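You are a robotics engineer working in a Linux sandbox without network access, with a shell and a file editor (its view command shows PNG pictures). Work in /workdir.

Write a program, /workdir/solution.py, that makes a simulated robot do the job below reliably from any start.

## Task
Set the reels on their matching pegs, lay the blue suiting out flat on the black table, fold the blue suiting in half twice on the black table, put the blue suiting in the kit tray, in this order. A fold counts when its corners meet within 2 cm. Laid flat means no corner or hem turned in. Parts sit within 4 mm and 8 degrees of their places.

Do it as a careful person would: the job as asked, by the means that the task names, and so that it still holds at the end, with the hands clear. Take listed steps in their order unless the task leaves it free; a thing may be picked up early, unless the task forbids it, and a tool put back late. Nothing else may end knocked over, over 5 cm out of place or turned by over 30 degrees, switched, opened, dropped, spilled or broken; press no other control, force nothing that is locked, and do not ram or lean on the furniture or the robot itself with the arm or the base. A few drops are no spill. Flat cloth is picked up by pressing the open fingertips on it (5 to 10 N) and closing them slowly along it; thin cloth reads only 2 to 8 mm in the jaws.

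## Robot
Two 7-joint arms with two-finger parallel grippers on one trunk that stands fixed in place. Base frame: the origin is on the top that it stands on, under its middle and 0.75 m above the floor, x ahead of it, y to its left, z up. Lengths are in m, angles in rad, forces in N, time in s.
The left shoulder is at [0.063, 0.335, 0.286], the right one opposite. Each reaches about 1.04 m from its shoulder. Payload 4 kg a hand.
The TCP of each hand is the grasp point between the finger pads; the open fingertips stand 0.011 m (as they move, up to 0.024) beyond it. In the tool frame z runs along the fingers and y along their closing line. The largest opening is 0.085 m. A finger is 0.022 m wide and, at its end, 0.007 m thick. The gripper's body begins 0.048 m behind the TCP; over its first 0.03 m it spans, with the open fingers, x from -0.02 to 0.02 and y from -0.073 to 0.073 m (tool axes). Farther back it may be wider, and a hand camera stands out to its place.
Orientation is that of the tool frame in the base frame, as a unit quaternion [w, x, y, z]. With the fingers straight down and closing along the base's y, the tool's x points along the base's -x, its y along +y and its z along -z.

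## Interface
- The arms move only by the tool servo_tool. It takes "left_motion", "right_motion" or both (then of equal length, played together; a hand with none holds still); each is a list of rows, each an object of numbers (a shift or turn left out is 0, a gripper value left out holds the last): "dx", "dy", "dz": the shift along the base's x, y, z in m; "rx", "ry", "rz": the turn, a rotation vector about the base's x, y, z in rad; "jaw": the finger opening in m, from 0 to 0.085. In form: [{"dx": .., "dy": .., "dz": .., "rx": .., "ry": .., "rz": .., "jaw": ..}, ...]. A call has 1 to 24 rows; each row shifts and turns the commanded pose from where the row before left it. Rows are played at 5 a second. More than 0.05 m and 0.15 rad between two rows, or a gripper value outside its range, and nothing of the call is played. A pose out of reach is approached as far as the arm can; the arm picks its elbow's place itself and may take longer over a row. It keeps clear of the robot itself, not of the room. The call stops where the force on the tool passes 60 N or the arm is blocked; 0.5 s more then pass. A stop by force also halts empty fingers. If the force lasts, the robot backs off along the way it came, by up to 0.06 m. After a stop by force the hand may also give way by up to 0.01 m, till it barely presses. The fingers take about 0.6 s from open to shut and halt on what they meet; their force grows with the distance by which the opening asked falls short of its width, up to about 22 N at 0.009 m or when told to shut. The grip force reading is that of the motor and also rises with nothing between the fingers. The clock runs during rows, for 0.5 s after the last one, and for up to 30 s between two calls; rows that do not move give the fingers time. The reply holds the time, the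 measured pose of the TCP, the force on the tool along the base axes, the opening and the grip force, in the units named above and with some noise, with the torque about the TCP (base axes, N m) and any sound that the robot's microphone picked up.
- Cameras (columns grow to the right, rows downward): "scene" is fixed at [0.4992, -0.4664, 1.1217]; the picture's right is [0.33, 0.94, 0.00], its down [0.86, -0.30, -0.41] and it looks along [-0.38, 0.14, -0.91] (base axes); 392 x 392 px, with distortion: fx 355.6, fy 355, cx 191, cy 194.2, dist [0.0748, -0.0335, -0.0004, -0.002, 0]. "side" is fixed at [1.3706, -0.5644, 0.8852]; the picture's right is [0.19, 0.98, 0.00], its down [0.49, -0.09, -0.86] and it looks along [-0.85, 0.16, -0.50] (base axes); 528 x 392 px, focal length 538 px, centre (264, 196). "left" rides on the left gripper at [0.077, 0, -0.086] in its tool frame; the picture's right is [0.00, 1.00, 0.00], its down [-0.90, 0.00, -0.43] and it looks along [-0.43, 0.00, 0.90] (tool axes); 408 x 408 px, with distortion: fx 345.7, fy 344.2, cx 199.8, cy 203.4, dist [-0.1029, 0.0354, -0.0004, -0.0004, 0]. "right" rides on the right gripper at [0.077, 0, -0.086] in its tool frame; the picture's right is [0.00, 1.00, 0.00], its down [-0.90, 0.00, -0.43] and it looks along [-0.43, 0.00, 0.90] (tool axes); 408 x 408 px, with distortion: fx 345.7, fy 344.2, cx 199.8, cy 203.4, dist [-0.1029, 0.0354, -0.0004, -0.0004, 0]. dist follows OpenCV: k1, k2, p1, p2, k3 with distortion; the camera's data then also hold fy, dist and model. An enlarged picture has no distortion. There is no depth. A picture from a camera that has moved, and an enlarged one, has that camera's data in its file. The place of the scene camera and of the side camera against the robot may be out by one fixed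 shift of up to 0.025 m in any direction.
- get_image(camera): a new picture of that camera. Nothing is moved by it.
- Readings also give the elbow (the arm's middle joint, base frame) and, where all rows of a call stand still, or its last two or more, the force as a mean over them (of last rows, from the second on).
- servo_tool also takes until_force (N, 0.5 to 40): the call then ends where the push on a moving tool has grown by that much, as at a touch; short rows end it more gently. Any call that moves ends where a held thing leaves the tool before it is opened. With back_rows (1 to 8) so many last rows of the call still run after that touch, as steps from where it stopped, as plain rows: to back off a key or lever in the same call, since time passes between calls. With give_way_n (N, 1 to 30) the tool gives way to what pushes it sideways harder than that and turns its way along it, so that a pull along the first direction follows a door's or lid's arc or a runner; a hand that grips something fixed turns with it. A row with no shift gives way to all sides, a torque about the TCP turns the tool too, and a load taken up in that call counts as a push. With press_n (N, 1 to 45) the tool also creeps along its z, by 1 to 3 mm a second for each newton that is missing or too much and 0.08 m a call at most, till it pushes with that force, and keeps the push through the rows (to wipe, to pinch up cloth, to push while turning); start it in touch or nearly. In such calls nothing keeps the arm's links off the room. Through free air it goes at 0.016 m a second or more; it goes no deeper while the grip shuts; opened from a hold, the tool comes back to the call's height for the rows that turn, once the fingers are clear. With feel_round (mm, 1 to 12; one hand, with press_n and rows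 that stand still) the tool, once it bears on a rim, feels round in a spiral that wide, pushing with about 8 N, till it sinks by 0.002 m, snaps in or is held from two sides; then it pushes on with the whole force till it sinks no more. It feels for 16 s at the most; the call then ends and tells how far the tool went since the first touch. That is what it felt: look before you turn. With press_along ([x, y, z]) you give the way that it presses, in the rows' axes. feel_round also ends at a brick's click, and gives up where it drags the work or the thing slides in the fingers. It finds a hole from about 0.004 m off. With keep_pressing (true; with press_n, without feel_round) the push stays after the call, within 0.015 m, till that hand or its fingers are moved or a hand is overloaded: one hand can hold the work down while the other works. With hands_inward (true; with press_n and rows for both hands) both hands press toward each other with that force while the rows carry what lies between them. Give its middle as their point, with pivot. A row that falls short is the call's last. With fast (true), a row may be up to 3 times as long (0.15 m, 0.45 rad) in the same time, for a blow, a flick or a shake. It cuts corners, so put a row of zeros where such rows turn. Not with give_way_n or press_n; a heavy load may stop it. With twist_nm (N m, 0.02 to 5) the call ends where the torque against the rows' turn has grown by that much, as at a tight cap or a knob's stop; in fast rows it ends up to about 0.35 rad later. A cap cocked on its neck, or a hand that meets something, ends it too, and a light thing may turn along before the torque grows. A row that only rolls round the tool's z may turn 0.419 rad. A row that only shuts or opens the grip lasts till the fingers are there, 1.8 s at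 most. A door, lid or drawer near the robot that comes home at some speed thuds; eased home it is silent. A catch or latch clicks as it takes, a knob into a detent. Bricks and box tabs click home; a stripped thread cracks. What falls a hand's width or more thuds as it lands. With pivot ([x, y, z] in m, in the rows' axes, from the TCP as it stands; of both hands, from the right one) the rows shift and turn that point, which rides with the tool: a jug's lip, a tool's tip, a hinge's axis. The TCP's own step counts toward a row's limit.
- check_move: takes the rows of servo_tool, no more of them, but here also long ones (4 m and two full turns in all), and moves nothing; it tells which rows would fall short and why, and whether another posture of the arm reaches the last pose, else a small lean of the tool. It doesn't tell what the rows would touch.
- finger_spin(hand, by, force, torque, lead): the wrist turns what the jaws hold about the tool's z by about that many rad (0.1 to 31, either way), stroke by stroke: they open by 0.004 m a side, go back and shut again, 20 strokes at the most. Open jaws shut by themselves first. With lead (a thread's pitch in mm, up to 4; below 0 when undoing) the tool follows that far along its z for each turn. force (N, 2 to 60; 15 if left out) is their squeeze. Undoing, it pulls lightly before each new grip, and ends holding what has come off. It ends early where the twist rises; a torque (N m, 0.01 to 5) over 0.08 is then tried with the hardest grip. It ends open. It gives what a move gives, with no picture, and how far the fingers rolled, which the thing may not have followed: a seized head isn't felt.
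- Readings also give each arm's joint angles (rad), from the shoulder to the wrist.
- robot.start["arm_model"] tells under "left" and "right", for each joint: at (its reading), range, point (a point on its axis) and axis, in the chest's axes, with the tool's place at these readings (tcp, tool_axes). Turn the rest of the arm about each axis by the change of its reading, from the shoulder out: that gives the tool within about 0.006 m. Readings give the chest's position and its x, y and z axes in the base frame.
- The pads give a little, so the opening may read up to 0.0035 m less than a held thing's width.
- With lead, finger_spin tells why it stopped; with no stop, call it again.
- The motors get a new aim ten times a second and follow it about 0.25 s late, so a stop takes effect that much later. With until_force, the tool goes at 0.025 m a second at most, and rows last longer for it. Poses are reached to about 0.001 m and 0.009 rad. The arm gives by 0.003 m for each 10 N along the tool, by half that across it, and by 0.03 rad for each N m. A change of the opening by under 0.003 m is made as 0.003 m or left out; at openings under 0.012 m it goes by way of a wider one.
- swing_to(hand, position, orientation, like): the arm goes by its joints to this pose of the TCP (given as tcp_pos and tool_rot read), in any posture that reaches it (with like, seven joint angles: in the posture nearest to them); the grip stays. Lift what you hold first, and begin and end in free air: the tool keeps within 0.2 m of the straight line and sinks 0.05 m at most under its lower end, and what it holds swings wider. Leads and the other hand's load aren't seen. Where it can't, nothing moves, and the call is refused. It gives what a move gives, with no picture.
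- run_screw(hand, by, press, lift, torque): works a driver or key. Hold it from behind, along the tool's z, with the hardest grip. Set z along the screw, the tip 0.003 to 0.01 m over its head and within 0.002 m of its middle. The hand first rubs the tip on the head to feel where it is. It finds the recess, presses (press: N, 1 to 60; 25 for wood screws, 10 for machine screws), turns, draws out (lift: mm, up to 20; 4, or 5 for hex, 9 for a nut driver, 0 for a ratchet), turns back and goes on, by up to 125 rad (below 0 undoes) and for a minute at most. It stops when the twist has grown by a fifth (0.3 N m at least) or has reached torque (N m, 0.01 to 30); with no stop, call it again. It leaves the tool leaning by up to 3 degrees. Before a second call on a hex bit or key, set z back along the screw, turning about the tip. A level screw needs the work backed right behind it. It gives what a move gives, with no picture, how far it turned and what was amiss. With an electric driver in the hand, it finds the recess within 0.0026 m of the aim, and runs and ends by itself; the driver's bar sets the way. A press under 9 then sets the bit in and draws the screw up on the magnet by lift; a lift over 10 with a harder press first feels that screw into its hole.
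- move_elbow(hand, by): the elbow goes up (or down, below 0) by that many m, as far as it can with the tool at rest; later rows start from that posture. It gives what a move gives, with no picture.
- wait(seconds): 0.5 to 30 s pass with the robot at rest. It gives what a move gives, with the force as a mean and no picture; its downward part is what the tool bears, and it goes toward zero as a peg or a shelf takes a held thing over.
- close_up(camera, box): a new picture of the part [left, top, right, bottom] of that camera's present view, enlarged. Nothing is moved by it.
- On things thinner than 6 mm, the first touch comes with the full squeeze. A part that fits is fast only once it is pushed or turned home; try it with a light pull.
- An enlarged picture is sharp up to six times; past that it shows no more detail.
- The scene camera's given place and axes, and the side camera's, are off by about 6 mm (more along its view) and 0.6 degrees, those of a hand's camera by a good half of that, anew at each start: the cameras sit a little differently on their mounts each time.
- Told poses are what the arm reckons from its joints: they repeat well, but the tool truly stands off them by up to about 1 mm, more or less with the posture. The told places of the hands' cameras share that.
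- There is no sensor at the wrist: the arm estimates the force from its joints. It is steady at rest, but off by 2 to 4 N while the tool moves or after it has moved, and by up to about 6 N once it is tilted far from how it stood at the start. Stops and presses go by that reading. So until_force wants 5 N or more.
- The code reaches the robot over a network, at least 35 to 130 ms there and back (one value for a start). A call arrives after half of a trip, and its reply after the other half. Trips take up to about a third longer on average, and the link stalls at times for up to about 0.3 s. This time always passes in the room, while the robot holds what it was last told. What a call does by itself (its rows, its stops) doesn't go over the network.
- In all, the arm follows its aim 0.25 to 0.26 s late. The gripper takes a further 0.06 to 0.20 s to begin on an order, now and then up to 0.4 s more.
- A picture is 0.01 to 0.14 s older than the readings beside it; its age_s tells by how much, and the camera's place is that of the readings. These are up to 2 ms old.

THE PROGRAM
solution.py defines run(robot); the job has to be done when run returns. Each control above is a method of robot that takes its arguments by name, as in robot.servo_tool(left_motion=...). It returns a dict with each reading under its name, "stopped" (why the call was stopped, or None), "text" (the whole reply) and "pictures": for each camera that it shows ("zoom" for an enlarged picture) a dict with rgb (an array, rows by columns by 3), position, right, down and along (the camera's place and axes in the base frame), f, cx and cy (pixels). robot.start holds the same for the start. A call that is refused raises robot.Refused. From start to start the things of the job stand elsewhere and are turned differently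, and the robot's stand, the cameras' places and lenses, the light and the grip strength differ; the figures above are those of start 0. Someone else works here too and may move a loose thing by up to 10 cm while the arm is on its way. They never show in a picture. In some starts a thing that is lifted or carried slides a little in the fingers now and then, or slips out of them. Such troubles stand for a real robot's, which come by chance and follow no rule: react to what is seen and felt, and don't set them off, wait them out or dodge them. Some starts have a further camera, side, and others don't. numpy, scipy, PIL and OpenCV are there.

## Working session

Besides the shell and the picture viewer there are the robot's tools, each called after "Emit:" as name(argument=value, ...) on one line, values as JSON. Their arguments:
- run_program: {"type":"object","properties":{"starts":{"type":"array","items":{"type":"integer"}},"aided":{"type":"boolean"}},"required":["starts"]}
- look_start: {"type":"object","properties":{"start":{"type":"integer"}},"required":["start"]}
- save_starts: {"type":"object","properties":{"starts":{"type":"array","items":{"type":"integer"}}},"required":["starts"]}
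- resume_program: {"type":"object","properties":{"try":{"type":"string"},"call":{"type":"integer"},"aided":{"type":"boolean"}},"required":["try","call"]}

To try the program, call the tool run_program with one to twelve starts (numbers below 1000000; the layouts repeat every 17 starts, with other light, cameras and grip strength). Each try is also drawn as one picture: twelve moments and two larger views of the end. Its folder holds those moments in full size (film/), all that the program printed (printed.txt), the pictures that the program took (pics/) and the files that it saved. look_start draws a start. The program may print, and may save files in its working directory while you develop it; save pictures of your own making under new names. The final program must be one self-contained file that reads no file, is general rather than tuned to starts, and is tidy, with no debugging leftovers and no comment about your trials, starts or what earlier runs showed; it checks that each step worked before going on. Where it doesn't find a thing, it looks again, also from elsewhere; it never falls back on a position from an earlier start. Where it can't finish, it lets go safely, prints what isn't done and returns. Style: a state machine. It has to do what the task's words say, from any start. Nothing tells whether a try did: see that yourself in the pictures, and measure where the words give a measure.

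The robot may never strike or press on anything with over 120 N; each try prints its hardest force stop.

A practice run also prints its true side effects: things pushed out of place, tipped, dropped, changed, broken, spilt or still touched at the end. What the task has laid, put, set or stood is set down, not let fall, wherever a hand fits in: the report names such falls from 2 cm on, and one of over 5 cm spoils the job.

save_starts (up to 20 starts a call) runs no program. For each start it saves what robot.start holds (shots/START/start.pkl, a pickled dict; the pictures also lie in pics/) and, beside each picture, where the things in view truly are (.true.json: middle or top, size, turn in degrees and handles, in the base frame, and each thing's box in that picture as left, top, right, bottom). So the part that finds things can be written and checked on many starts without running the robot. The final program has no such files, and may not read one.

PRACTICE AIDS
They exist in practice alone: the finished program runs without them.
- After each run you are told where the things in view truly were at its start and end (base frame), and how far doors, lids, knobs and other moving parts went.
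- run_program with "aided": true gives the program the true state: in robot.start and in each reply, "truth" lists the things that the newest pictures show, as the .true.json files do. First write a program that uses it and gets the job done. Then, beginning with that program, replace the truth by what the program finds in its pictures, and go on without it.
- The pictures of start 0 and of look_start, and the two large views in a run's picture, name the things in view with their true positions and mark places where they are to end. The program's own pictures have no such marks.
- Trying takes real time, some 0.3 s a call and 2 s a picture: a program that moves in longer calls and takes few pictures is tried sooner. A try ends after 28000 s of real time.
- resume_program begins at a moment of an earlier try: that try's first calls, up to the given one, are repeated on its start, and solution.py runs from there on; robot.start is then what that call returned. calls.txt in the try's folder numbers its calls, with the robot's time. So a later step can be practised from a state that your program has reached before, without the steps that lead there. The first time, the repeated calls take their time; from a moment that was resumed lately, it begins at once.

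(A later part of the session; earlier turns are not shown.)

```bash
cd /workdir && cat src/80_fold.py src/85_stow.py src/90_job.py
```

```text
# ---------------------------------------------------------------- folding

FOLDED = 0.146  # what a side measures when it is folded in half
OVERHANG = 0.0215  # a hem is drawn this far over the table's edge, so that the jaws get it by its faces
PIN_LAG = {"left": 0.003, "right": 0.0}  # by how much the cloth falls behind a fingertip that draws it; a leaning one rolls
HEM_LINE = -0.42  # the y of the cloth's left side at that time
FROM_CORNER = 0.02
LEAD = 0.004  # the first fold's upper layer is laid this far to the right, as it needs more length round the second fold
INWARD = {"left": -1, "right": 1}  # along y, from each hand's corner
SLANT = {"left": (deg(64), deg(19)), "right": (deg(27), deg(18))}  # the wrist's bearing and rise from the hem
HEM_POSTURE = {"left": [0.85, 1.1, 0.0, 1.0, -1.5, 0.8, 1.1], "right": [-0.3, 0.9, 0.0, 1.4, 0.6, 1.5, -1.2]}

# Stations of a hand: how far out its lower pad is, how high, by how many degrees it is raised, and the opening.
UNDER_HEM = [(0.032, 0.03, 20, 0.054), (0.03, -0.032, 0, 0.054), (0.004, -0.032, 0, 0.054)]
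SCOOP = [(0.004, -0.022, 0, 0.046), (0.007, -0.016, 0, 0.04), (0.01, -0.011, 0, 0.034), (0.01, -0.007, 0, 0.029), (0.008, -0.004, 0, 0.024),
         (0.006, -0.002, 0, 0.019), (0.005, -0.001, 0, 0.013), (0.005, 0.0, 0, 0.007), *[(0.005, 0.0, 0, 0.0)] * 3]


def squared_up(corners):
    """A quad's corners, anticlockwise from the rear one on the right."""
    return np.roll(corners, -np.argmin(corners.sum(1)), axis=0)


def hem_pose(hand, tip, raised, jaw=0.0, turn=0.0):
    """The pose with one jaw over the other and the lower pad's inmost corner at tip. It is raised about the hem."""
    swing, rise = SLANT[hand]
    axes = Rotation.from_euler("yz", [-raised, turn]).as_matrix() @ tool_axes(pose((0, 0), 0, swing + math.pi / 2, 0, math.pi / 2 - rise))
    yaw, tilt, roll = Rotation.from_matrix(axes @ FINGERS_DOWN).as_euler("ZYX")
    return np.r_[tip + axes @ [0.011, jaw / 2, -finger_reach(jaw)], nearest_turn(yaw, deg(120)), tilt, roll]


class FoldStates:
    """A fold: both hands take the front hem, let the cloth hang, draw it back onto the table till only
    the other hem stands over the edge, look where that lies, and bring their own hem down on it."""

    def follow(self, places, stations, step=0.025, turn=0.0):
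        """Takes the hands through stations, which are reckoned from {hand: place}."""
        stations = [(*station, 0.0)[:4] for station in stations]
        ways = {h: [hem_pose(h, np.r_[xy + out * heading(turn), z], deg(raised), jaw, turn) for out, z, raised, jaw in stations] for h, xy in places.items()}
        self.rig.move(ways, step, jaw=[station[3] for station in stations])

    def gauge_camera(self):
        """A second look, from the far side, tells how the right camera sits on its hand."""
        rig = self.rig
        other = self.view_cloth(self.cloth_at, 0.46, deg(175))
        if other is None or np.linalg.norm(other.centre - self.cloth.centre) > 0.025:
            return self.judge_spread
        sightings = [[(c.view.picture, np.r_[corner, 0.0]) for corner in squared_up(c.sharp_corners())] for c in (self.cloth, other)]
        mount = fit_mount(list(zip(*sightings)))
        rig.mount["right"] = rig.mount["right"] + mount
        self.corners = np.mean([[on_level(remounted(p, mount), project(p, c), 0.0) for p, c in s] for s in sightings], axis=0)
        self.table.fronts = [self.table.edge]
        for cloth in (self.cloth, other):
            view = TopView(remounted(cloth.view.picture, mount), cloth.centre, 0.52)
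            self.table.note(view, cloth_mask(view))
        truth('flat', self.corners); say('  edge', r3(self.table.fronts, 4), rig.now['time'])
        return self.push_out if self.table.felt else self.feel_edge

    def feel_edge(self):
        """The jaws will work within millimetres of the table's edge, so a fingertip checks where that is."""
        rig, seen, y = self.rig, self.table.edge, self.corners[:, 1].mean()
        start = pose((seen + FINGER_WIDTH / 2 + 0.011, y), 0.014, math.pi)
        rig.travel({"right": start + UP / 2}, jaw=0.0)
        touched = not rig.move({"right": [start]}, step=0.01, until_force=10) and rig.shift(["right"], [-0.022, 0, 0], rows=12, until_force=6)
        felt = rig.pose("right")[0] - FINGER_WIDTH / 2
        say('  felt', touched, r3(felt, 4), 'seen', r3(seen, 4), rig.now['right_ft_force'], rig.now['time'])
        rig.shift(["right"], [0.008, 0, 0])
        rig.rise(["right"], 0.08)
        if touched and abs(felt - seen) < 0.008:
            self.table.felt, self.table.sight_error = felt, np.array([seen - felt, 0.0, 0.0])
            self.corners = self.corners + [felt - seen, 0.0]
        return self.push_out

    def push_out(self):
        """Both hands pin the front corners and draw them out over the table's edge."""
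        rig, front = self.rig, dict(zip(HANDS, self.corners[[2, 1]]))
        width, along = np.linalg.norm(front["left"] - front["right"]), unit(front["left"] - front["right"])
        self.hem = {"left": np.array([self.table.edge + OVERHANG, HEM_LINE]), "right": np.array([self.table.edge + OVERHANG, HEM_LINE - width])}
        spots = {h: front[h] + 0.02 * INWARD[h] * along + 0.045 * left_of(along) for h in HANDS}
        goals = {h: self.hem[h] + [PIN_LAG[h] - 0.045, 0.02 * INWARD[h]] for h in HANDS}
        leans = {"left": deg(31), "right": deg(-10)}
        rig.pin({h: pose(spots[h], 0, bearing(along), leans[h]) for h in HANDS}, force=6.0)
        rig.slide({h: goals[h] - spots[h] for h in HANDS}, deg(90) - bearing(along), force=6.0)
        rig.rise(HANDS, 0.13)
        truth('pushed')
        return self.take_hem

    def see_hem(self, out):
        """{hand: where it sees its corner} of a hem that lies about that far out over the table's edge."""
        self.follow(self.places, [(out - 0.044, 0.042, 42)], 0.02)
        self.rig.tag = 'hem'
        corners = {h: hem_corner(self.rig.picture(h), [self.table.edge + out, self.hem[h][1]], -INWARD[h], max(out, 0)) for h in self.places}
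        self.rig.tag = ''
        say('  hem', {h: None if c is None else r3(c * 1000, 0) for h, c in corners.items()})
        shifts = [corner - self.hem[h] for h, corner in corners.items() if corner is not None]
        if not shifts:
            raise Trouble("no corner shows at the table's edge")
        return {h: self.hem[h] + shifts[0] if corner is None else corner for h, corner in corners.items()}

    def clamp_hem(self, inset):
        """Scoops up the overhanging hem and shuts the jaws on it, that far from its corners."""
        rig, edge = self.rig, self.table.edge
        self.places = {h: np.array([edge, corner[1] + INWARD[h] * FROM_CORNER]) for h, corner in self.hem.items()}
        for hand, place in self.places.items():
            rig.swing(hand, hem_pose(hand, np.r_[place, 0.12], deg(35)), HEM_POSTURE[hand])
        self.hem = self.see_hem(OVERHANG)
        if max(abs(corner[0] - edge - OVERHANG) for corner in self.hem.values()) > 0.011:
            raise Trouble("the hem doesn't stand over the edge as it should")
        self.places = {h: np.array([edge, corner[1] + INWARD[h] * inset]) for h, corner in self.hem.items()}
        self.follow(self.places, UNDER_HEM)
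        truth('open')
        self.follow(self.places, SCOOP)
        truth('gripped'); say('  gaps', [rig.gap(h) for h in self.hem], [rig.now[h + '_ft_force'] for h in self.hem], rig.now['time'])
        if min(map(rig.gap, self.hem)) < ONE_PLY:
            raise Trouble("the jaws missed the hem")

    def take_hem(self):
        self.clamp_hem(FROM_CORNER)
        return self.double_over

    def double_over(self):
        rig, places = self.rig, self.places
        first = places["left"][1] - places["right"][1] > 0.2
        self.follow(places, [(0.008, 0.03, 12), (-0.04, 0.15, 28), (-0.03, 0.29, 28), (0.035, 0.29, 28)], 0.035)
        truth('hang')
        self.follow(places, [(0.035, 0.18, 28), (-0.055, 0.17, 28)])
        back, height = (-0.195, 0.149) if first else (-0.186, 0.144)
        for _ in range(3):
            self.follow(places, [(back, height, 28), (-0.142, 0.135, 28)], 0.018)
            truth('back')
            below = self.see_hem(-0.012)
            truth('look')
            self.follow(places, [(-0.12, 0.115, 28)])
            excess = max(corner[0] for corner in below.values()) - self.table.edge
            if excess < 0.003:
                break
            height += 0.6 * excess + 0.003
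        asides = np.array([below[h][1] - self.hem[h][1] for h in HANDS])
        aside = asides.mean() - np.clip(asides.mean(), -0.002, 0.002) - LEAD * first  # that much may be the sight's error
        slack = np.clip(0.002 + (asides[0] - asides[1]) / 4, 0.0, 0.005)  # of each half of the held hem
        bite = {h: np.clip(self.hem[h][0] - self.table.edge - 0.002, 0.01, 0.02) for h in HANDS}
        above = {h: np.array([below[h][0] - bite[h], places[h][1] + aside - INWARD[h] * slack]) for h in HANDS}
        raised = 25 + 8 * ramp(self.table.edge - below["left"][0], 0.005, 0.025)  # keeps the knuckles off the table
        self.follow(above, [(-0.1, 0.115, 28), (-0.045, 0.062, 28), (-0.012, 0.028, raised), (0.0, 0.01, raised)], 0.014)
        truth('laid'); say('  aside', r3(aside), rig.now['time'], [rig.now[h + '_ft_force'] for h in HANDS])
        self.fallback = self.judge_strip if first else self.judge_packet
        self.follow(above, [(0.0, 0.011, raised, 0.007), *[(0.0, 0.011, raised, 0.015)] * 2, (0.035, 0.016, raised, 0.015), (0.04, 0.06, raised, 0.015)], 0.012)
        truth('left')
        self.cloth_at = np.mean(list(above.values()), axis=0) - [0.055, 0]
        return self.fallback

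    def judge_strip(self):
        self.cloth = cloth = self.see_cloth(0.42)
        if self.needs_drawing_in(cloth, 0.01):
            return self.draw_in
        self.corners = corners = squared_up(cloth.sharp_corners())
        truth('strip', corners)
        sides, faults = sides_of(corners), shape_faults(cloth, cloth.quad())
        say('  strip', r3(sides), r3(faults), r3(cloth.area / SIDE ** 2))
        widths, lengths = np.sort(sides).reshape(2, 2)
        if np.abs(widths - FOLDED).max() > 0.011 or lengths.min() < 0.28 or max(faults[:2]) > 0.012:
            return self.pull_open
        along = corners[1] + corners[2] - corners[0] - corners[3]
        placed = sides[0] > sides[1] and abs(bearing(along)) < deg(12) and np.linalg.norm(corners.mean(0) - self.strip_place()) < 0.03
        return self.push_out if placed else self.turn_strip

    def strip_place(self):
        return np.array([self.table.edge - 0.175, HEM_LINE - 0.105])

    def turn_strip(self):
        """Turns the strip's end to the table's edge. Pinned across the end that has the longer way, it doesn't buckle."""
        rig, corners = self.rig, self.corners
        along = nearest_turn(bearing(max(corners - np.roll(corners, 1, 0), key=np.linalg.norm)), deg(45), math.pi)
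        self.cloth_at = self.strip_place()
        for reach, tilt in ((0.128, deg(25)), (0.128, deg(33)), (0.09, deg(33)), (0.05, deg(33))):
            start, end = corners.mean(0) - reach * heading(along), self.cloth_at - reach * heading(0)
            if rig.wrist_room([start], along, tilt) > WRIST_ROOM:
                break
        rig.pin({"right": pose(start, 0, along, tilt)}, 0.085)
        rig.slide({"right": end - start}, -along)
        rig.rise(["right"], 0.08)
        return self.judge_strip

    def is_packet(self, cloth, slack=0.011):
        corners = squared_up(cloth.quad())
        sides, faults = sides_of(corners), shape_faults(cloth, corners)
        truth('packet', corners)
        say('  packet', r3(sides), r3(faults), r3(cloth.area / SIDE ** 2), 't', self.rig.now['time'])
        return np.abs(sides - FOLDED).max() < slack and max(faults[:2]) < slack + 0.001

    def judge_packet(self):
        self.fallback = self.judge_packet
        self.cloth = cloth = self.see_cloth(0.3)
        if cloth.centre[1] > TRAY_SIDE:
            if not self.lies_in_tray(cloth):
                return self.pull_open
            self.done, self.after_reels = 3, self.finish
            return self.make_way
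        if self.needs_drawing_in(cloth, 0.0):
            return self.draw_in
        if not self.is_packet(cloth):
            return self.pull_open
        self.done, self.after_reels = 2, self.take_packet
        return self.survey_tray


# ---------------------------------------------------------------- into the tray

RIGHT_PARK = pose((0.3, -0.6), 0.25, deg(90))
PACKET_OVERHANG = 0.026  # more than for one layer, so that the jaws also get the shortest of the four
PACKET_HOLD = 0.068  # from the packet's open corner, along its hems


class StowStates:
    """The right hand takes the packet by its four hems and lays it in the tray."""

    def take_packet(self):
        rig, corners = self.rig, squared_up(self.cloth.quad())
        self.fallback = self.judge_packet
        self.stand_by(LEFT_PARK)
        along = unit(corners[2] - corners[1])
        spot = corners[1:3].mean(0) + 0.04 * left_of(along)
        self.hem = {"right": np.array([self.table.edge + PACKET_OVERHANG, spot[1] - FOLDED / 2])}
        rig.pin({"right": pose(spot, 0, nearest_turn(bearing(along) + math.pi / 2, math.pi, math.pi))}, 0.085)
        rig.slide({"right": [self.hem["right"][0] - 0.04 - spot[0], 0.0]}, deg(90) - bearing(along))
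        rig.rise(["right"], 0.13)
        truth('pushed')
        self.clamp_hem(PACKET_HOLD)
        return self.lay_packet

    def lay_packet(self):
        rig, tray, place = self.rig, self.tray, self.places["right"]
        turn = nearest_turn(bearing(tray.out), 0.0, math.pi / 2)
        bed = {"right": tray.bed + (PACKET_HOLD - FOLDED / 2) * left_of(heading(turn)) - 0.005 * heading(turn)}
        self.follow(self.places, [(0.006, 0.035, 15), (-0.035, 0.1, 35), (-0.085, 0.15, 45), (-0.095, 0.22, 45)])
        truth('hang')
        self.cloth_at = tray.bed
        self.follow({"right": np.array([place[0], -0.3])}, [(-0.095, 0.22, 45)], 0.035)
        self.follow(bed, [(-0.05, 0.22, 45), (-0.082, 0.17, 45)], 0.03, turn)
        truth('carried')
        self.follow(bed, [(-0.082, 0.14, 45), (-0.05, 0.118, 45), (0.0, 0.078, 42), (0.04, 0.036, 35), (0.056, 0.017, 30)], 0.014, turn)
        truth('laid'); say('  force', rig.now['right_ft_force'])
        self.follow(bed, [(0.056, 0.018, 30, 0.009), *[(0.056, 0.018, 30, 0.018)] * 2, (0.08, 0.03, 30, 0.018), (0.09, 0.09, 30, 0.018)], 0.012, turn)
        truth('left')
        self.after_reels = self.judge_tray
        return self.make_way

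    def make_way(self):
        self.rig.station("right", RIGHT_PARK, 0.25, 0.085)
        return self.survey_tray

    def lies_in_tray(self, cloth):
        truth('tray'); say('  in tray', r3(self.tray.local(cloth.quad())), r3(cloth.centre - self.tray.bed))
        return self.is_packet(cloth, 0.02) and self.tray.floor_at(cloth.centre) > 0 and self.tray.room(cloth.outline).min() > 0

    def judge_tray(self):
        """The pictures that found the reels on their pegs should also show the packet. Else it is looked for."""
        for picture in self.survey.pictures:
            view = TopView(picture, self.tray.bed, 0.3, TRAY_FLOOR)
            mask = cloth_mask(view)
            if mask is not None and self.lies_in_tray(Cloth(view, mask)):
                return self.finish
        return self.judge_packet

    def finish(self):
        self.done = 3
        self.rig.station("right", RIGHT_PARK, 0.25, 0.085)
        self.stand_by(LEFT_PARK)


# ---------------------------------------------------------------- the job

CLOTH_STEPS = ["lay the suiting flat", "fold it twice", "put it in the tray"]
MOST_VISITS = 40  # of any one state
MOST_TROUBLES = 8  # of any one kind
TIME_LIMIT = 3000.0


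class Job(ReelStates, FlatStates, FoldStates, StowStates):
    """Each state is a method that does one step, checks it and returns the next state."""

    def __init__(self, robot):
        self.rig, self.history, self.troubles = Rig(robot), [], Counter()
        self.reels_set, self.done = False, 0  # how many of the cloth's steps are done
        self.fallback = self.locate_tray  # where to go on from after trouble
        self.after_reels = self.judge_spread  # and from a look that finds the reels on their pegs
        self.tray = self.survey = self.discs = self.held = None
        self.reels = {}
        self.table, self.cloth_at = Table(), LOOKOUTS[0]
        self.cloth = self.dent = self.pair = self.holds = self.corners = self.hem = self.places = None
        self.leftward = 0.0
        self.shares = {}  # how far open the cloth lay after each spread since it was last pulled open
        self.smoothed = []  # (place on the cloth, depth) of the dents that were stroked since it was last laid

    def lately(self, state, steps=0):
        """How often a state came up in so many last steps, or at all."""
        return self.history[-steps:].count(state)

    def worth_going_on(self):
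        return (max(Counter(self.history).values(), default=0) < MOST_VISITS and max(self.troubles.values(), default=0) < MOST_TROUBLES
                and self.rig.now["time"] < TIME_LIMIT)

    def run(self):
        state = self.fallback
        while state is not None and self.worth_going_on():
            self.history.append(state.__name__)
            try:
                state = state()
            except Trouble as trouble:
                print(f"{state.__name__}: {trouble}")
                say(f"{state.__name__}: {trouble}", self.rig.now['time']); truth('trouble')
                self.troubles[str(trouble)] += 1
                state = self.recover
        if state is not None:
            with suppress(Trouble):
                self.recover()
        left = ["set the reels on their pegs"] * (not self.reels_set) + CLOTH_STEPS[self.done:]
        print("not done: " + "; ".join(left) if left else "done")

    def recover(self):
        """Sets down what the hands hold and takes them clear."""
        rig = self.rig
        if self.held:
            self.put_reel_back()
        poses = {h: rig.pose(h) for h in HANDS}
        on_edge = [h for h, p in poses.items() if abs(p[5]) > deg(40)]  # one jaw over the other
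        holding = [h for h in HANDS if ONE_PLY < rig.gap(h) < 0.012]
        if any(poses[h][2] > 0.06 or poses[h][0] > 0.34 and h not in on_edge for h in holding):
            with suppress(Trouble):
                self.set_cloth_down(holding)
        rig.play({h: [{"jaw": max(min(rig.gap(h), 0.085), 0.016 if h in on_edge else 0.028)}] for h in HANDS})
        if on_edge:
            with suppress(Trouble):
                rig.shift(on_edge, [0.04, 0, 0.004], rows=3)
        rig.rise(HANDS, 0.1)
        return self.fallback

    def set_cloth_down(self, hands):
        """Carries hanging cloth back over the table and lays it there."""
        ways = {}
        for hand in hands:
            p = self.rig.pose(hand)
            y = min(p[1], {"left": -0.46, "right": -0.56}[hand])
            ways[hand] = [np.r_[place, p[3:]] for place in ((*p[:2], max(p[2], 0.28)), (0.28, y, 0.28), (0.17, y, 0.26), (0.3, y, 0.045))]
            self.cloth_at = np.array([0.22, y - 0.05])
        self.rig.move(ways, step=0.03, strict=False)


def run(robot):
    Job(robot).run()
```

```bash
cd /workdir; cat dev/hook.py dev/x3.py dev/b.sh dev/seq.sh; ls dev
```

```text
# ---- dev hook
import pickle, time as _time
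LOG, PICS, TRUTH, LENIENT = [], [], {}, False
def r3(v, n=3): return np.round(np.asarray(v, float), n).tolist()
def say(*a):
    LOG.append(' '.join(str(x) for x in a))
    open('log.txt', 'w').write('\n'.join(LOG) + '\n')
def dump(): pickle.dump(PICS, open('log.pkl', 'wb'))
_init, _call = Rig.__init__, Rig.call
def init(self, robot):
    if 'arm_model' not in robot.start:
        robot.start.update({k: v for k, v in robot.wait(seconds=0.5).items() if k != 'pictures'})
        robot.start['arm_model'] = {'left': {'point': [[0.06, 0.33, -0.1283], [0.0627, 0.3347, 0.0]]}, 'right': {'point': [[0.06, -0.33, -0.1283], [0.0569, -0.3344, 0.0]]}}
        robot.start['pictures'] = {}
    self.ncalls = 0
    for t in robot.start.get('truth') or []: TRUTH[t['name'] + ('_top' if 'top' in t else '')] = t
    _init(self, robot)
def call(self, tool, **kw):
    self.ncalls += 1
    r = _call(self, tool, **kw)
    for t in r.get('truth') or []: TRUTH[t['name'] + ('_top' if 'top' in t else '')] = t
    if tool in ('get_image', 'close_up'):
        PICS.append(dict(cam=kw['camera'], pic=r['pictures'][kw['camera'] if tool == 'get_image' else 'zoom'], truth=r.get('truth'), tag=getattr(self, 'tag', ''), n=self.ncalls,
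                         tcp={h: (self.now[h + '_tcp_pos'], self.now[h + '_tool_rot'], self.now[h + '_finger_gap']) for h in HANDS}))
    return r
Rig.__init__, Rig.call = init, call
def note(kind, **kw):
    if kind == 'cloth':
        c = kw['cloth']; t = TRUTH.get('blue suiting', {})
        say('look %d' % (len(PICS) - 1), 'open', t.get('lies_open'), 'top', t.get('top_z'), np.round(np.array(t.get('own_corners', [])) * 1000).astype(int).tolist())
        PICS[-1]['cloth'] = dict(outline=c.outline, hem=c.hem, corner=c.corner, tips=c.tips, centre=c.centre)
    else:
        PICS[-1].update(kw)
def truth(tag, quad=None):
    t = TRUTH.get('blue suiting')
    if not t: return
    C = np.array(t['own_corners']) * 1000
    d = np.linalg.norm(C[:, None] - C[None], axis=-1)
    extra = ''
    if tag == 'flat':
        m = C[:, :2].mean(0); truth.order = [int(np.argmin(np.linalg.norm(C[:, :2] - q * 1000, axis=1))) for q in quad]
        extra = 'seen-true %s' % np.round(quad * 1000 - C[truth.order, :2]).astype(int).tolist()
    C = C[getattr(truth, 'order', [0, 1, 2, 3])]
    if tag in ('strip', 'laid', 'hang', 'left'): extra = 'R %s L %s' % ((C[1] - C[0]).round().astype(int).tolist(), (C[2] - C[3]).round().astype(int).tolist())
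    if d.max() < 90: extra = 'rel %s max %d' % ((C - C.mean(0)).round().astype(int).tolist(), d.max())
    say('   T', tag, C.round().astype(int).tolist(), 'open', t.get('lies_open'), 'top', t.get('top_z'), extra)
def study(job):
    """extra looks at the open corner of a packet"""
    rig = job.rig
    if job.cloth is None: return
    c = squared_up(job.cloth.quad())
    yaw = rig.pose('right')[3]
    try:
        rig.tag = 'study'
        rig.close_up('right', [*c[1], 0.004], 0.16)
        rig.travel({'right': pose(c[1] + [0.05, -0.03], 0.15, deg(160), 0.0)}, height=0.15, strict=False)
        rig.close_up('right', [*c[1], 0.004], 0.12)
    except Trouble as t: say('study', t)
    rig.tag = ''
def run(robot):
    global TIME_LIMIT, PACKET_HOLD
    TIME_LIMIT = 700
    PACKET_HOLD = 0.05 if int(np.asarray(robot.start['pictures']['scene']['rgb']).sum()) % 2 else 0.062
    say('hold', PACKET_HOLD)
    job = Job(robot)
    try: job.run()
    finally:
        say(dict(Counter(job.history)), job.rig.now['time'])
        dump()
#!/bin/bash
# usage: b.sh [extra files]  -> solution.py = src/* + extras
cd /workdir; cat src/*.py "$@" > solution.py; python -m py_compile solution.py && wc -l solution.py
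#!/bin/bash
# usage: seq.sh run : one line per start of what happened
for d in /workdir/runs/$1_*; do echo -n "${d##*start}: "; awk '/^look/{o=$4} /  quad/{printf "%s ", o} /  pull/{printf "P "} /  swivel/{printf "SW "} /  smooth/{printf "M "} /  draw in/{printf "D "} /  aside by/{printf "A "} /FLAT/{printf "FLAT "} /  spread/{printf ($6=="True"||$7=="True")?"W ":"s "} /^[a-z_]+: /{printf "<%s> ",substr($0,1,44)} /T strip/{if(!k){match($0,/R \[.*/); printf "%s ", substr($0,RSTART)}; k=1} /T flat/{k=0} /T packet/{printf "pk%s ",$NF} END{printf "t=%s",$NF}' $d/log.txt | tr -d ','; echo; done
ap.py
b.sh
chain.py
clr.py
db.py
e1.py
e10.py
e11.py
e12.py
e13.py
e14.py
e15.py
e16.py
e17.py
e18.py
e19.py
e2.py
e3.py
e4.py
e5.py
e6.py
e7.py
e8.py
e9.py
ears.py
ears2.py
eg.py
ev.py
f2.py
f3.py
fl.py
hook.py
ik.py
ik2.py
ik3.py
js.py
last.sh
lib0.py
lr.py
m.py
mesh1.py
mesh2.py
mont.py
mount.py
ms.py
oh.py
old_fold.py
pk.py
points.py
rk.py
rl.py
seq.sh
snaps.py
sub.py
t1.py
t2.py
tc.py
te.py
tq.py
tt.py
tv.py
tz.py
vr.py
vz.py
x1.py
x10.py
x11.py
x12.py
x13.py
x14.py
x15.py
x16.py
x17.py
x18.py
x19.py
x2.py
x20.py
x21.py
x3.py
x4.py
x5.py
x6.py
x7.py
x8.py
x9.py
```

```bash
cd /workdir && cp -r src src_bak_064 && bash dev/seq.sh 064; for s in 570 573 563; do echo == $s; grep -nE "packet|in tray|T tray|T laid|T left|T strip|strip " runs/064_start$s/log.txt | cut -c1-260; done; nproc; free -g
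```

```text
563: 0.32 P 0.63 s 0.98 A 0.98 M 0.98 SW 0.97 W 0.98 FLAT R [-7 -4 1] L [2 1 1] pk15 pk21 pk21 pk21 pk21 P 0.29 s 0.42 s <draw_back: too little of the suiting lies on> 0.26 P 0.22 s <draw_back: too little of the suiting lies on> t=706.4
564: 0.29 P 0.89 M D 0.97 W D 0.98 M 0.98 W <spread: stopped in row 20 (left hand): the h> 0.3 P 0.32 s <draw_back: too little of the suiting lies on> 0.21 P 0.2 s 0.66 SW 0.62 s D 0.92 W 0.96 A 0.96 M 0.96 M 0.96 A D 0.97 s 0.98 FLAT t=720.8
565: 0.37 P 0.64 s D 0.85 SW 0.75 s 0.93 W 0.97 W 1.0 A 1.0 A 1.0 A 1.0 A 1.0 A 1.0 A 1.0 A 1.0 A 1.0 A 1.0 A 1.0 A 1.0 A 1.0 A 1.0 A 1.0 A 1.0 A 1.0 A 1.0 A 1.0 A 1.0 A 1.0 A 1.0 A 1.0 A 1.0 A 1.0 A 1.0 A 1.0 A t=709.3
566: 0.29 P 0.56 s 0.98 FLAT R [-8 -3 1] L [-3 -5 1] pk11 pk15 t=389.7
567: 0.33 P 0.84 W 0.94 A 0.93 s 0.98 M 0.98 A 0.98 FLAT R [-15 -11 7] L [1 -16 11] P 0.43 s D 0.76 SW 0.72 s 0.96 A 0.98 M 0.98 A 0.98 FLAT R [-14 -11 1] L [14 -5 6] t=715.0
568: 0.29 P 0.76 <spread: stopped in row 10 (left hand): the h> 0.22 P 0.34 s <draw_back: too little of the suiting lies on> 0.2 P 0.32 s 0.41 s 0.63 W D 0.97 M 0.97 A 0.97 SW 0.96 s 0.99 FLAT R [-16 -6 1] L [4 -8 2] pk12 <survey_tray: the pegs don't show 712.2> t=714.5
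569: <survey_tray: the pegs don't show 10.4> <set_reel: the reel has slid in the fingers 4> <stand_reel_up: a reel is missing 51.7> <stand_reel_up: a reel is missing 58.8> <survey_tray: the pegs don't show 65.4> <stand_reel_up: a reel is missing 75.0> <stand_reel_up: a reel is missing 81.9> <survey_tray: the tray isn't where it was 88.> <survey_tray: the tray isn't where it was 96.> <stand_reel_up: a reel is missing 104.9> <stand_reel_up: a reel is missing 111.1> <stand_reel_up: a reel is missing 118.1> <stand_reel_up: a reel is missing 125.1> t=128.4
570: 0.28 P 0.65 <spread: stopped in row 24 (left hand): the h> 0.23 P 0.34 s D 0.8 s D 0.98 M 0.98 W 0.99 A 0.98 FLAT R [-1 -3 1] L [0 -2 7] D pk10 pk10 pk10 pk10 pk10 P 0.35 s t=710.0
571: 0.3 P 0.84 W 0.94 A 0.94 SW 0.74 s D 0.8 SW 0.82 s 0.93 A 0.94 SW 0.91 s 0.9 s 0.93 A 0.95 SW 0.92 s 0.98 M 0.98 A 0.97 W 0.94 A 0.95 SW 0.93 s t=707.0
572: 0.27 P 0.62 s 0.98 A 0.99 A 0.99 FLAT R [1 1 1] L [8 -4 0] pk11 pk10 t=429.4
573: 0.28 P 0.51 s 0.87 W 1.0 A 1.0 M 1.0 SW 1.0 A 0.99 FLAT R [-6 -6 1] L [-3 0 1] pk13 pk14 pk14 pk14 pk14 P 0.24 <spread: stopped in row 15 (left hand): the h> 0.22 P 0.4 s <draw_back: too little of the suiting lies on> 0.21 P 0.29 s t=707.7
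574: 0.28 P 0.44 s D 0.61 SW 0.62 s D 0.96 M 0.96 M 0.96 SW 0.96 W 0.98 FLAT R [-11 -6 1] L [2 -7 -1] D pk11 pk8 t=579.2
== 570
63:   T laid [[365, -713, 0], [356, -718, 23], [343, -423, 25], [357, -420, 0]] open 0.51 top 0.025 R [-9, -5, 23] L [-14, -3, 25]
65:   T left [[365, -713, 0], [364, -716, 1], [356, -423, 7], [356, -421, 0]] open 0.51 top 0.01 R [-1, -3, 1] L [0, -2, 7]
67:   T strip [[365, -713, 0], [364, -716, 1], [356, -423, 7], [356, -421, 0]] open 0.51 top 0.01 R [-1, -3, 1] L [0, -2, 7]
68:  strip [0.147, 0.3, 0.149, 0.307] [0.003, 0.005, 0.0] 0.512
70:   T strip [[67, -616, 0], [65, -615, 1], [359, -584, 6], [362, -584, 0]] open 0.51 top 0.01 R [-2, 1, 1] L [-3, 0, 6]
71:  strip [0.301, 0.147, 0.299, 0.148] [0.006, 0.004, 0.003] 0.501
81:   T laid [[379, -577, 1], [379, -579, 0], [374, -573, 19], [376, -573, 21]] open 0.26 top 0.024 rel [[2, -2, -9], [2, -4, -10], [-3, 2, 9], [-1, 2, 11]] max 22
83:   T left [[380, -577, 1], [380, -579, 0], [380, -572, 6], [385, -570, 1]] open 0.27 top 0.012 rel [[-1, -2, -1], [-1, -4, -2], [-1, 2, 4], [4, 4, -1]] max 10
87:   T packet [[355, -579, 1], [355, -581, 0], [354, -575, 5], [360, -572, 1]] open 0.26 top 0.014 rel [[-1, -2, -1], [-1, -4, -2], [-2, 2, 3], [4, 5, -1]] max 10
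88:  packet [0.151, 0.147, 0.15, 0.147] [0.002, 0.004, 0.004] 0.255 t 549.2
96:   T laid [[293, -175, 18], [296, -175, 13], [280, -172, 32], [288, -172, 29]] open 0.23 top 0.032 rel [[4, -2, -5], [7, -2, -10], [-9, 2, 9], [-1, 2, 6]] max 25
98:   T left [[300, -175, 6], [299, -175, 5], [293, -172, 11], [302, -169, 6]] open 0.24 top 0.033 rel [[2, -2, -1], [0, -2, -2], [-6, 1, 4], [4, 4, -1]] max 10
99:   T tray [[300, -175, 6], [299, -175, 5], [293, -172, 11], [302, -169, 6]] open 0.24 top 0.033 rel [[2, -2, -1], [0, -2, -2], [-6, 1, 4], [4, 4, -1]] max 10
100:  in tray [[-0.124, 0.066], [-0.093, -0.081], [0.027, -0.059], [0.024, 0.083]] [-0.006, -0.012]
101:   T packet [[300, -175, 6], [299, -175, 5], [293, -172, 11], [302, -169, 6]] open 0.24 top 0.033 rel [[2, -2, -1], [0, -2, -2], [-6, 1, 4], [4, 4, -1]] max 10
102:  packet [0.15, 0.122, 0.142, 0.148] [0.009, 0.003, 0.006] 0.225 t 629.1
103:   T tray [[300, -175, 6], [299, -175, 5], [293, -172, 11], [302, -169, 6]] open 0.24 top 0.033 rel [[2, -2, -1], [0, -2, -2], [-6, 1, 4], [4, 4, -1]] max 10
104:  in tray [[-0.124, 0.068], [-0.094, -0.081], [0.028, -0.059], [0.022, 0.082]] [-0.006, -0.013]
105:   T packet [[300, -175, 6], [299, -175, 5], [293, -172, 11], [302, -169, 6]] open 0.24 top 0.033 rel [[2, -2, -1], [0, -2, -2], [-6, 1, 4], [4, 4, -1]] max 10
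106:  packet [0.152, 0.123, 0.142, 0.147] [0.009, 0.003, 0.002] 0.225 t 629.1
107:   T tray [[300, -175, 6], [299, -175, 5], [293, -172, 11], [302, -169, 6]] open 0.24 top 0.033 rel [[2, -2, -1], [0, -2, -2], [-6, 1, 4], [4, 4, -1]] max 10
108:  in tray [[-0.124, 0.066], [-0.093, -0.084], [0.026, -0.06], [0.024, 0.084]] [-0.005, -0.012]
109:   T packet [[300, -175, 6], [299, -175, 5], [293, -172, 11], [302, -169, 6]] open 0.24 top 0.033 rel [[2, -2, -1], [0, -2, -2], [-6, 1, 4], [4, 4, -1]] max 10
110:  packet [0.154, 0.121, 0.144, 0.149] [0.01, 0.004, 0.008] 0.228 t 629.1
112:   T tray [[300, -175, 6], [299, -175, 5], [293, -172, 11], [302, -169, 6]] open 0.24 top 0.033 rel [[2, -2, -1], [0, -2, -2], [-6, 1, 4], [4, 4, -1]] max 10
113:  in tray [[-0.124, 0.07], [-0.094, -0.081], [0.029, -0.059], [0.025, 0.085]] [-0.007, -0.012]
114:   T packet [[300, -175, 6], [299, -175, 5], [293, -172, 11], [302, -169, 6]] open 0.24 top 0.033 rel [[2, -2, -1], [0, -2, -2], [-6, 1, 4], [4, 4, -1]] max 10
115:  packet [0.154, 0.125, 0.144, 0.15] [0.008, 0.003, 0.004] 0.233 t 639.3
121:{'locate_tray': 1, 'survey_tray': 4, 'take_reel': 4, 'set_reel': 4, 'judge_spread': 12, 'pull_open': 3, 'spread': 5, 'recover': 1, 'draw_back': 3, 'draw_in': 3, 'smooth': 1, 'move_aside': 1, 'gauge_camera': 1, 'feel_edge': 1, 'push_out': 2, 'take_hem': 2, 
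== 573
48:   T laid [[378, -711, 1], [370, -719, 20], [369, -429, 23], [375, -423, 0]] open 0.49 top 0.023 R [-8, -8, 19] L [-6, -6, 23]
50:   T left [[379, -712, 0], [373, -718, 1], [372, -423, 1], [375, -423, 0]] open 0.5 top 0.013 R [-6, -6, 1] L [-3, 0, 1]
52:   T strip [[379, -712, 0], [373, -718, 1], [372, -423, 1], [375, -423, 0]] open 0.5 top 0.013 R [-6, -6, 1] L [-3, 0, 1]
53:  strip [0.145, 0.296, 0.147, 0.305] [0.006, 0.003, 0.001] 0.498
55:   T strip [[65, -604, 0], [59, -597, 2], [355, -580, 1], [356, -583, 0]] open 0.51 top 0.014 R [-6, 7, 2] L [-1, 3, 1]
56:  strip [0.297, 0.142, 0.3, 0.147] [0.007, 0.003, 0.002] 0.49
66:   T laid [[375, -544, 0], [371, -557, 0], [368, -549, 21], [368, -552, 20]] open 0.27 top 0.022 rel [[4, 6, -10], [0, -6, -10], [-2, 2, 11], [-2, -2, 10]] max 22
68:   T left [[376, -544, 1], [371, -557, 0], [372, -548, 3], [371, -553, 1]] open 0.27 top 0.018 rel [[4, 6, 0], [-2, -6, -1], [0, 2, 2], [-2, -2, 0]] max 13
70:   T packet [[376, -544, 1], [371, -557, 0], [372, -548, 3], [371, -553, 1]] open 0.27 top 0.018 rel [[4, 6, 0], [-2, -6, -1], [0, 2, 2], [-2, -2, 0]] max 13
71:  packet [0.151, 0.145, 0.153, 0.148] [0.007, 0.004, 0.003] 0.256 t 417.4
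79:   T laid [[310, -36, 25], [316, -42, 10], [305, -41, 24], [310, -44, 17]] open 0.21 top 0.03 rel [[0, 5, 6], [6, -1, -9], [-5, 0, 5], [0, -3, -2]] max 17
81:   T left [[320, -29, 5], [317, -42, 5], [311, -39, 9], [316, -40, 6]] open 0.22 top 0.03 rel [[4, 8, -1], [1, -4, -1], [-5, -2, 3], [0, -2, 0]] max 14
83:   T tray [[320, -29, 5], [317, -42, 5], [311, -39, 9], [316, -40, 6]] open 0.22 top 0.03 rel [[4, 8, -1], [1, -4, -1], [-5, -2, 3], [0, -2, 0]] max 14
84:  in tray [[0.059, -0.071], [0.036, 0.083], [-0.07, 0.063], [-0.089, -0.087]] [-0.004, -0.017]
85:   T packet [[320, -29, 5], [317, -42, 5], [311, -39, 9], [316, -40, 6]] open 0.22 top 0.03 rel [[4, 8, -1], [1, -4, -1], [-5, -2, 3], [0, -2, 0]] max 14
86:  packet [0.155, 0.108, 0.152, 0.149] [0.018, 0.002, 0.026] 0.213 t 499.0
87:   T tray [[320, -29, 5], [317, -42, 5], [311, -39, 9], [316, -40, 6]] open 0.22 top 0.03 rel [[4, 8, -1], [1, -4, -1], [-5, -2, 3], [0, -2, 0]] max 14
88:  in tray [[0.06, -0.071], [0.037, 0.083], [-0.069, 0.061], [-0.087, -0.089]] [-0.004, -0.019]
89:   T packet [[320, -29, 5], [317, -42, 5], [311, -39, 9], [316, -40, 6]] open 0.22 top 0.03 rel [[4, 8, -1], [1, -4, -1], [-5, -2, 3], [0, -2, 0]] max 14
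90:  packet [0.156, 0.108, 0.151, 0.148] [0.018, 0.002, 0.028] 0.212 t 499.0
91:   T tray [[320, -29, 5], [317, -42, 5], [311, -39, 9], [316, -40, 6]] open 0.22 top 0.03 rel [[4, 8, -1], [1, -4, -1], [-5, -2, 3], [0, -2, 0]] max 14
92:  in tray [[0.06, -0.071], [0.037, 0.082], [-0.069, 0.07], [-0.088, -0.083]] [-0.002, -0.017]
93:   T packet [[320, -29, 5], [317, -42, 5], [311, -39, 9], [316, -40, 6]] open 0.22 top 0.03 rel [[4, 8, -1], [1, -4, -1], [-5, -2, 3], [0, -2, 0]] max 14
94:  packet [0.155, 0.106, 0.154, 0.149] [0.015, 0.003, 0.016] 0.215 t 499.0
97:   T tray [[320, -29, 5], [317, -42, 5], [311, -39, 9], [316, -40, 6]] open 0.22 top 0.03 rel [[4, 8, -1], [1, -4, -1], [-5, -2, 3], [0, -2, 0]] max 14
98:  in tray [[0.058, -0.071], [0.034, 0.084], [-0.07, 0.064], [-0.089, -0.081]] [-0.002, -0.016]
99:   T packet [[320, -29, 5], [317, -42, 5], [311, -39, 9], [316, -40, 6]] open 0.22 top 0.03 rel [[4, 8, -1], [1, -4, -1], [-5, -2, 3], [0, -2, 0]] max 14
100:  packet [0.156, 0.106, 0.146, 0.147] [0.013, 0.004, 0.021] 0.21 t 514.4
125:{'locate_tray': 1, 'survey_tray': 4, 'take_reel': 4, 'set_reel': 4, 'judge_spread': 13, 'pull_open': 4, 'spread': 5, 'draw_back': 3, 'move_aside': 2, 'smooth': 1, 'swivel': 1, 'gauge_camera': 1, 'feel_edge': 1, 'push_out': 2, 'take_hem': 2, 'double_over': 
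== 563
45:   T laid [[375, -711, 0], [359, -716, 22], [348, -421, 26], [357, -420, 0]] open 0.51 top 0.026 R [-16, -5, 22] L [-9, -1, 26]
47:   T left [[374, -711, 0], [367, -715, 1], [358, -420, 1], [356, -421, 0]] open 0.51 top 0.014 R [-7, -4, 1] L [2, 1, 1]
49:   T strip [[374, -711, 0], [367, -715, 1], [358, -420, 1], [356, -421, 0]] open 0.51 top 0.014 R [-7, -4, 1] L [2, 1, 1]
50:  strip [0.143, 0.29, 0.148, 0.297] [0.004, 0.003, 0.009] 0.487
52:   T strip [[63, -603, 0], [59, -594, 1], [356, -584, 1], [356, -581, 0]] open 0.5 top 0.012 R [-4, 9, 1] L [0, -3, 1]
53:  strip [0.293, 0.145, 0.288, 0.145] [0.006, 0.003, 0.012] 0.475
63:   T laid [[372, -550, 8], [365, -559, 0], [362, -565, 20], [360, -562, 19]] open 0.27 top 0.026 rel [[7, 9, -4], [0, 0, -12], [-3, -6, 8], [-5, -3, 7]] max 21
65:   T left [[374, -549, 2], [366, -558, 0], [366, -562, 1], [367, -559, 1]] open 0.27 top 0.013 rel [[6, 8, 1], [-2, -1, -1], [-2, -5, 0], [-1, -2, 0]] max 15
67:   T packet [[374, -549, 2], [366, -558, 0], [366, -562, 1], [367, -559, 1]] open 0.27 top 0.013 rel [[6, 8, 1], [-2, -1, -1], [-2, -5, 0], [-1, -2, 0]] max 15
68:  packet [0.155, 0.149, 0.147, 0.143] [0.008, 0.002, 0.008] 0.252 t 407.6
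76:   T laid [[324, -216, 23], [322, -219, 9], [318, -229, 14], [321, -223, 13]] open 0.23 top 0.037 rel [[3, 6, 8], [1, 3, -6], [-3, -7, -1], [0, -1, -2]] max 16
78:   T left [[334, -212, 8], [324, -221, 5], [320, -228, 6], [325, -223, 6]] open 0.24 top 0.031 rel [[8, 9, 2], [-2, 0, -1], [-6, -7, 0], [-1, -2, 0]] max 21
79:   T tray [[334, -212, 8], [324, -221, 5], [320, -228, 6], [325, -223, 6]] open 0.24 top 0.031 rel [[8, 9, 2], [-2, 0, -1], [-6, -7, 0], [-1, -2, 0]] max 21
80:  in tray [[0.041, 0.078], [-0.114, 0.069], [-0.095, -0.051], [0.053, -0.062]] [-0.003, -0.009]
81:   T packet [[334, -212, 8], [324, -221, 5], [320, -228, 6], [325, -223, 6]] open 0.24 top 0.031 rel [[8, 9, 2], [-2, 0, -1], [-6, -7, 0], [-1, -2, 0]] max 21
82:  packet [0.155, 0.122, 0.149, 0.14] [0.012, 0.004, 0.025] 0.223 t 488.1
83:   T tray [[334, -212, 8], [324, -221, 5], [320, -228, 6], [325, -223, 6]] open 0.24 top 0.031 rel [[8, 9, 2], [-2, 0, -1], [-6, -7, 0], [-1, -2, 0]] max 21
84:  in tray [[0.042, 0.079], [-0.112, 0.07], [-0.102, -0.051], [0.052, -0.061]] [-0.002, -0.009]
85:   T packet [[334, -212, 8], [324, -221, 5], [320, -228, 6], [325, -223, 6]] open 0.24 top 0.031 rel [[8, 9, 2], [-2, 0, -1], [-6, -7, 0], [-1, -2, 0]] max 21
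86:  packet [0.154, 0.122, 0.154, 0.14] [0.01, 0.004, 0.016] 0.226 t 488.1
87:   T tray [[334, -212, 8], [324, -221, 5], [320, -228, 6], [325, -223, 6]] open 0.24 top 0.031 rel [[8, 9, 2], [-2, 0, -1], [-6, -7, 0], [-1, -2, 0]] max 21
88:  in tray [[0.042, 0.08], [-0.114, 0.07], [-0.094, -0.05], [0.053, -0.061]] [-0.004, -0.01]
89:   T packet [[334, -212, 8], [324, -221, 5], [320, -228, 6], [325, -223, 6]] open 0.24 top 0.031 rel [[8, 9, 2], [-2, 0, -1], [-6, -7, 0], [-1, -2, 0]] max 21
90:  packet [0.157, 0.122, 0.147, 0.141] [0.013, 0.004, 0.025] 0.223 t 488.1
92:   T tray [[334, -212, 8], [324, -221, 5], [320, -228, 6], [325, -223, 6]] open 0.24 top 0.031 rel [[8, 9, 2], [-2, 0, -1], [-6, -7, 0], [-1, -2, 0]] max 21
93:  in tray [[0.038, 0.077], [-0.118, 0.068], [-0.097, -0.05], [0.047, -0.064]] [0.0, -0.009]
94:   T packet [[334, -212, 8], [324, -221, 5], [320, -228, 6], [325, -223, 6]] open 0.24 top 0.031 rel [[8, 9, 2], [-2, 0, -1], [-6, -7, 0], [-1, -2, 0]] max 21
95:  packet [0.156, 0.12, 0.145, 0.141] [0.012, 0.005, 0.026] 0.221 t 499.0
119:{'locate_tray': 1, 'survey_tray': 4, 'take_reel': 4, 'set_reel': 4, 'judge_spread': 11, 'pull_open': 3, 'spread': 5, 'draw_back': 5, 'move_aside': 1, 'smooth': 1, 'swivel': 1, 'gauge_camera': 1, 'feel_edge': 1, 'push_out': 2, 'take_hem': 2, 'double_over': 
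2
               total        used        free      shared  buff/cache   available
Mem:               3           0           3           0           0           3
Swap:              0           0           0
```

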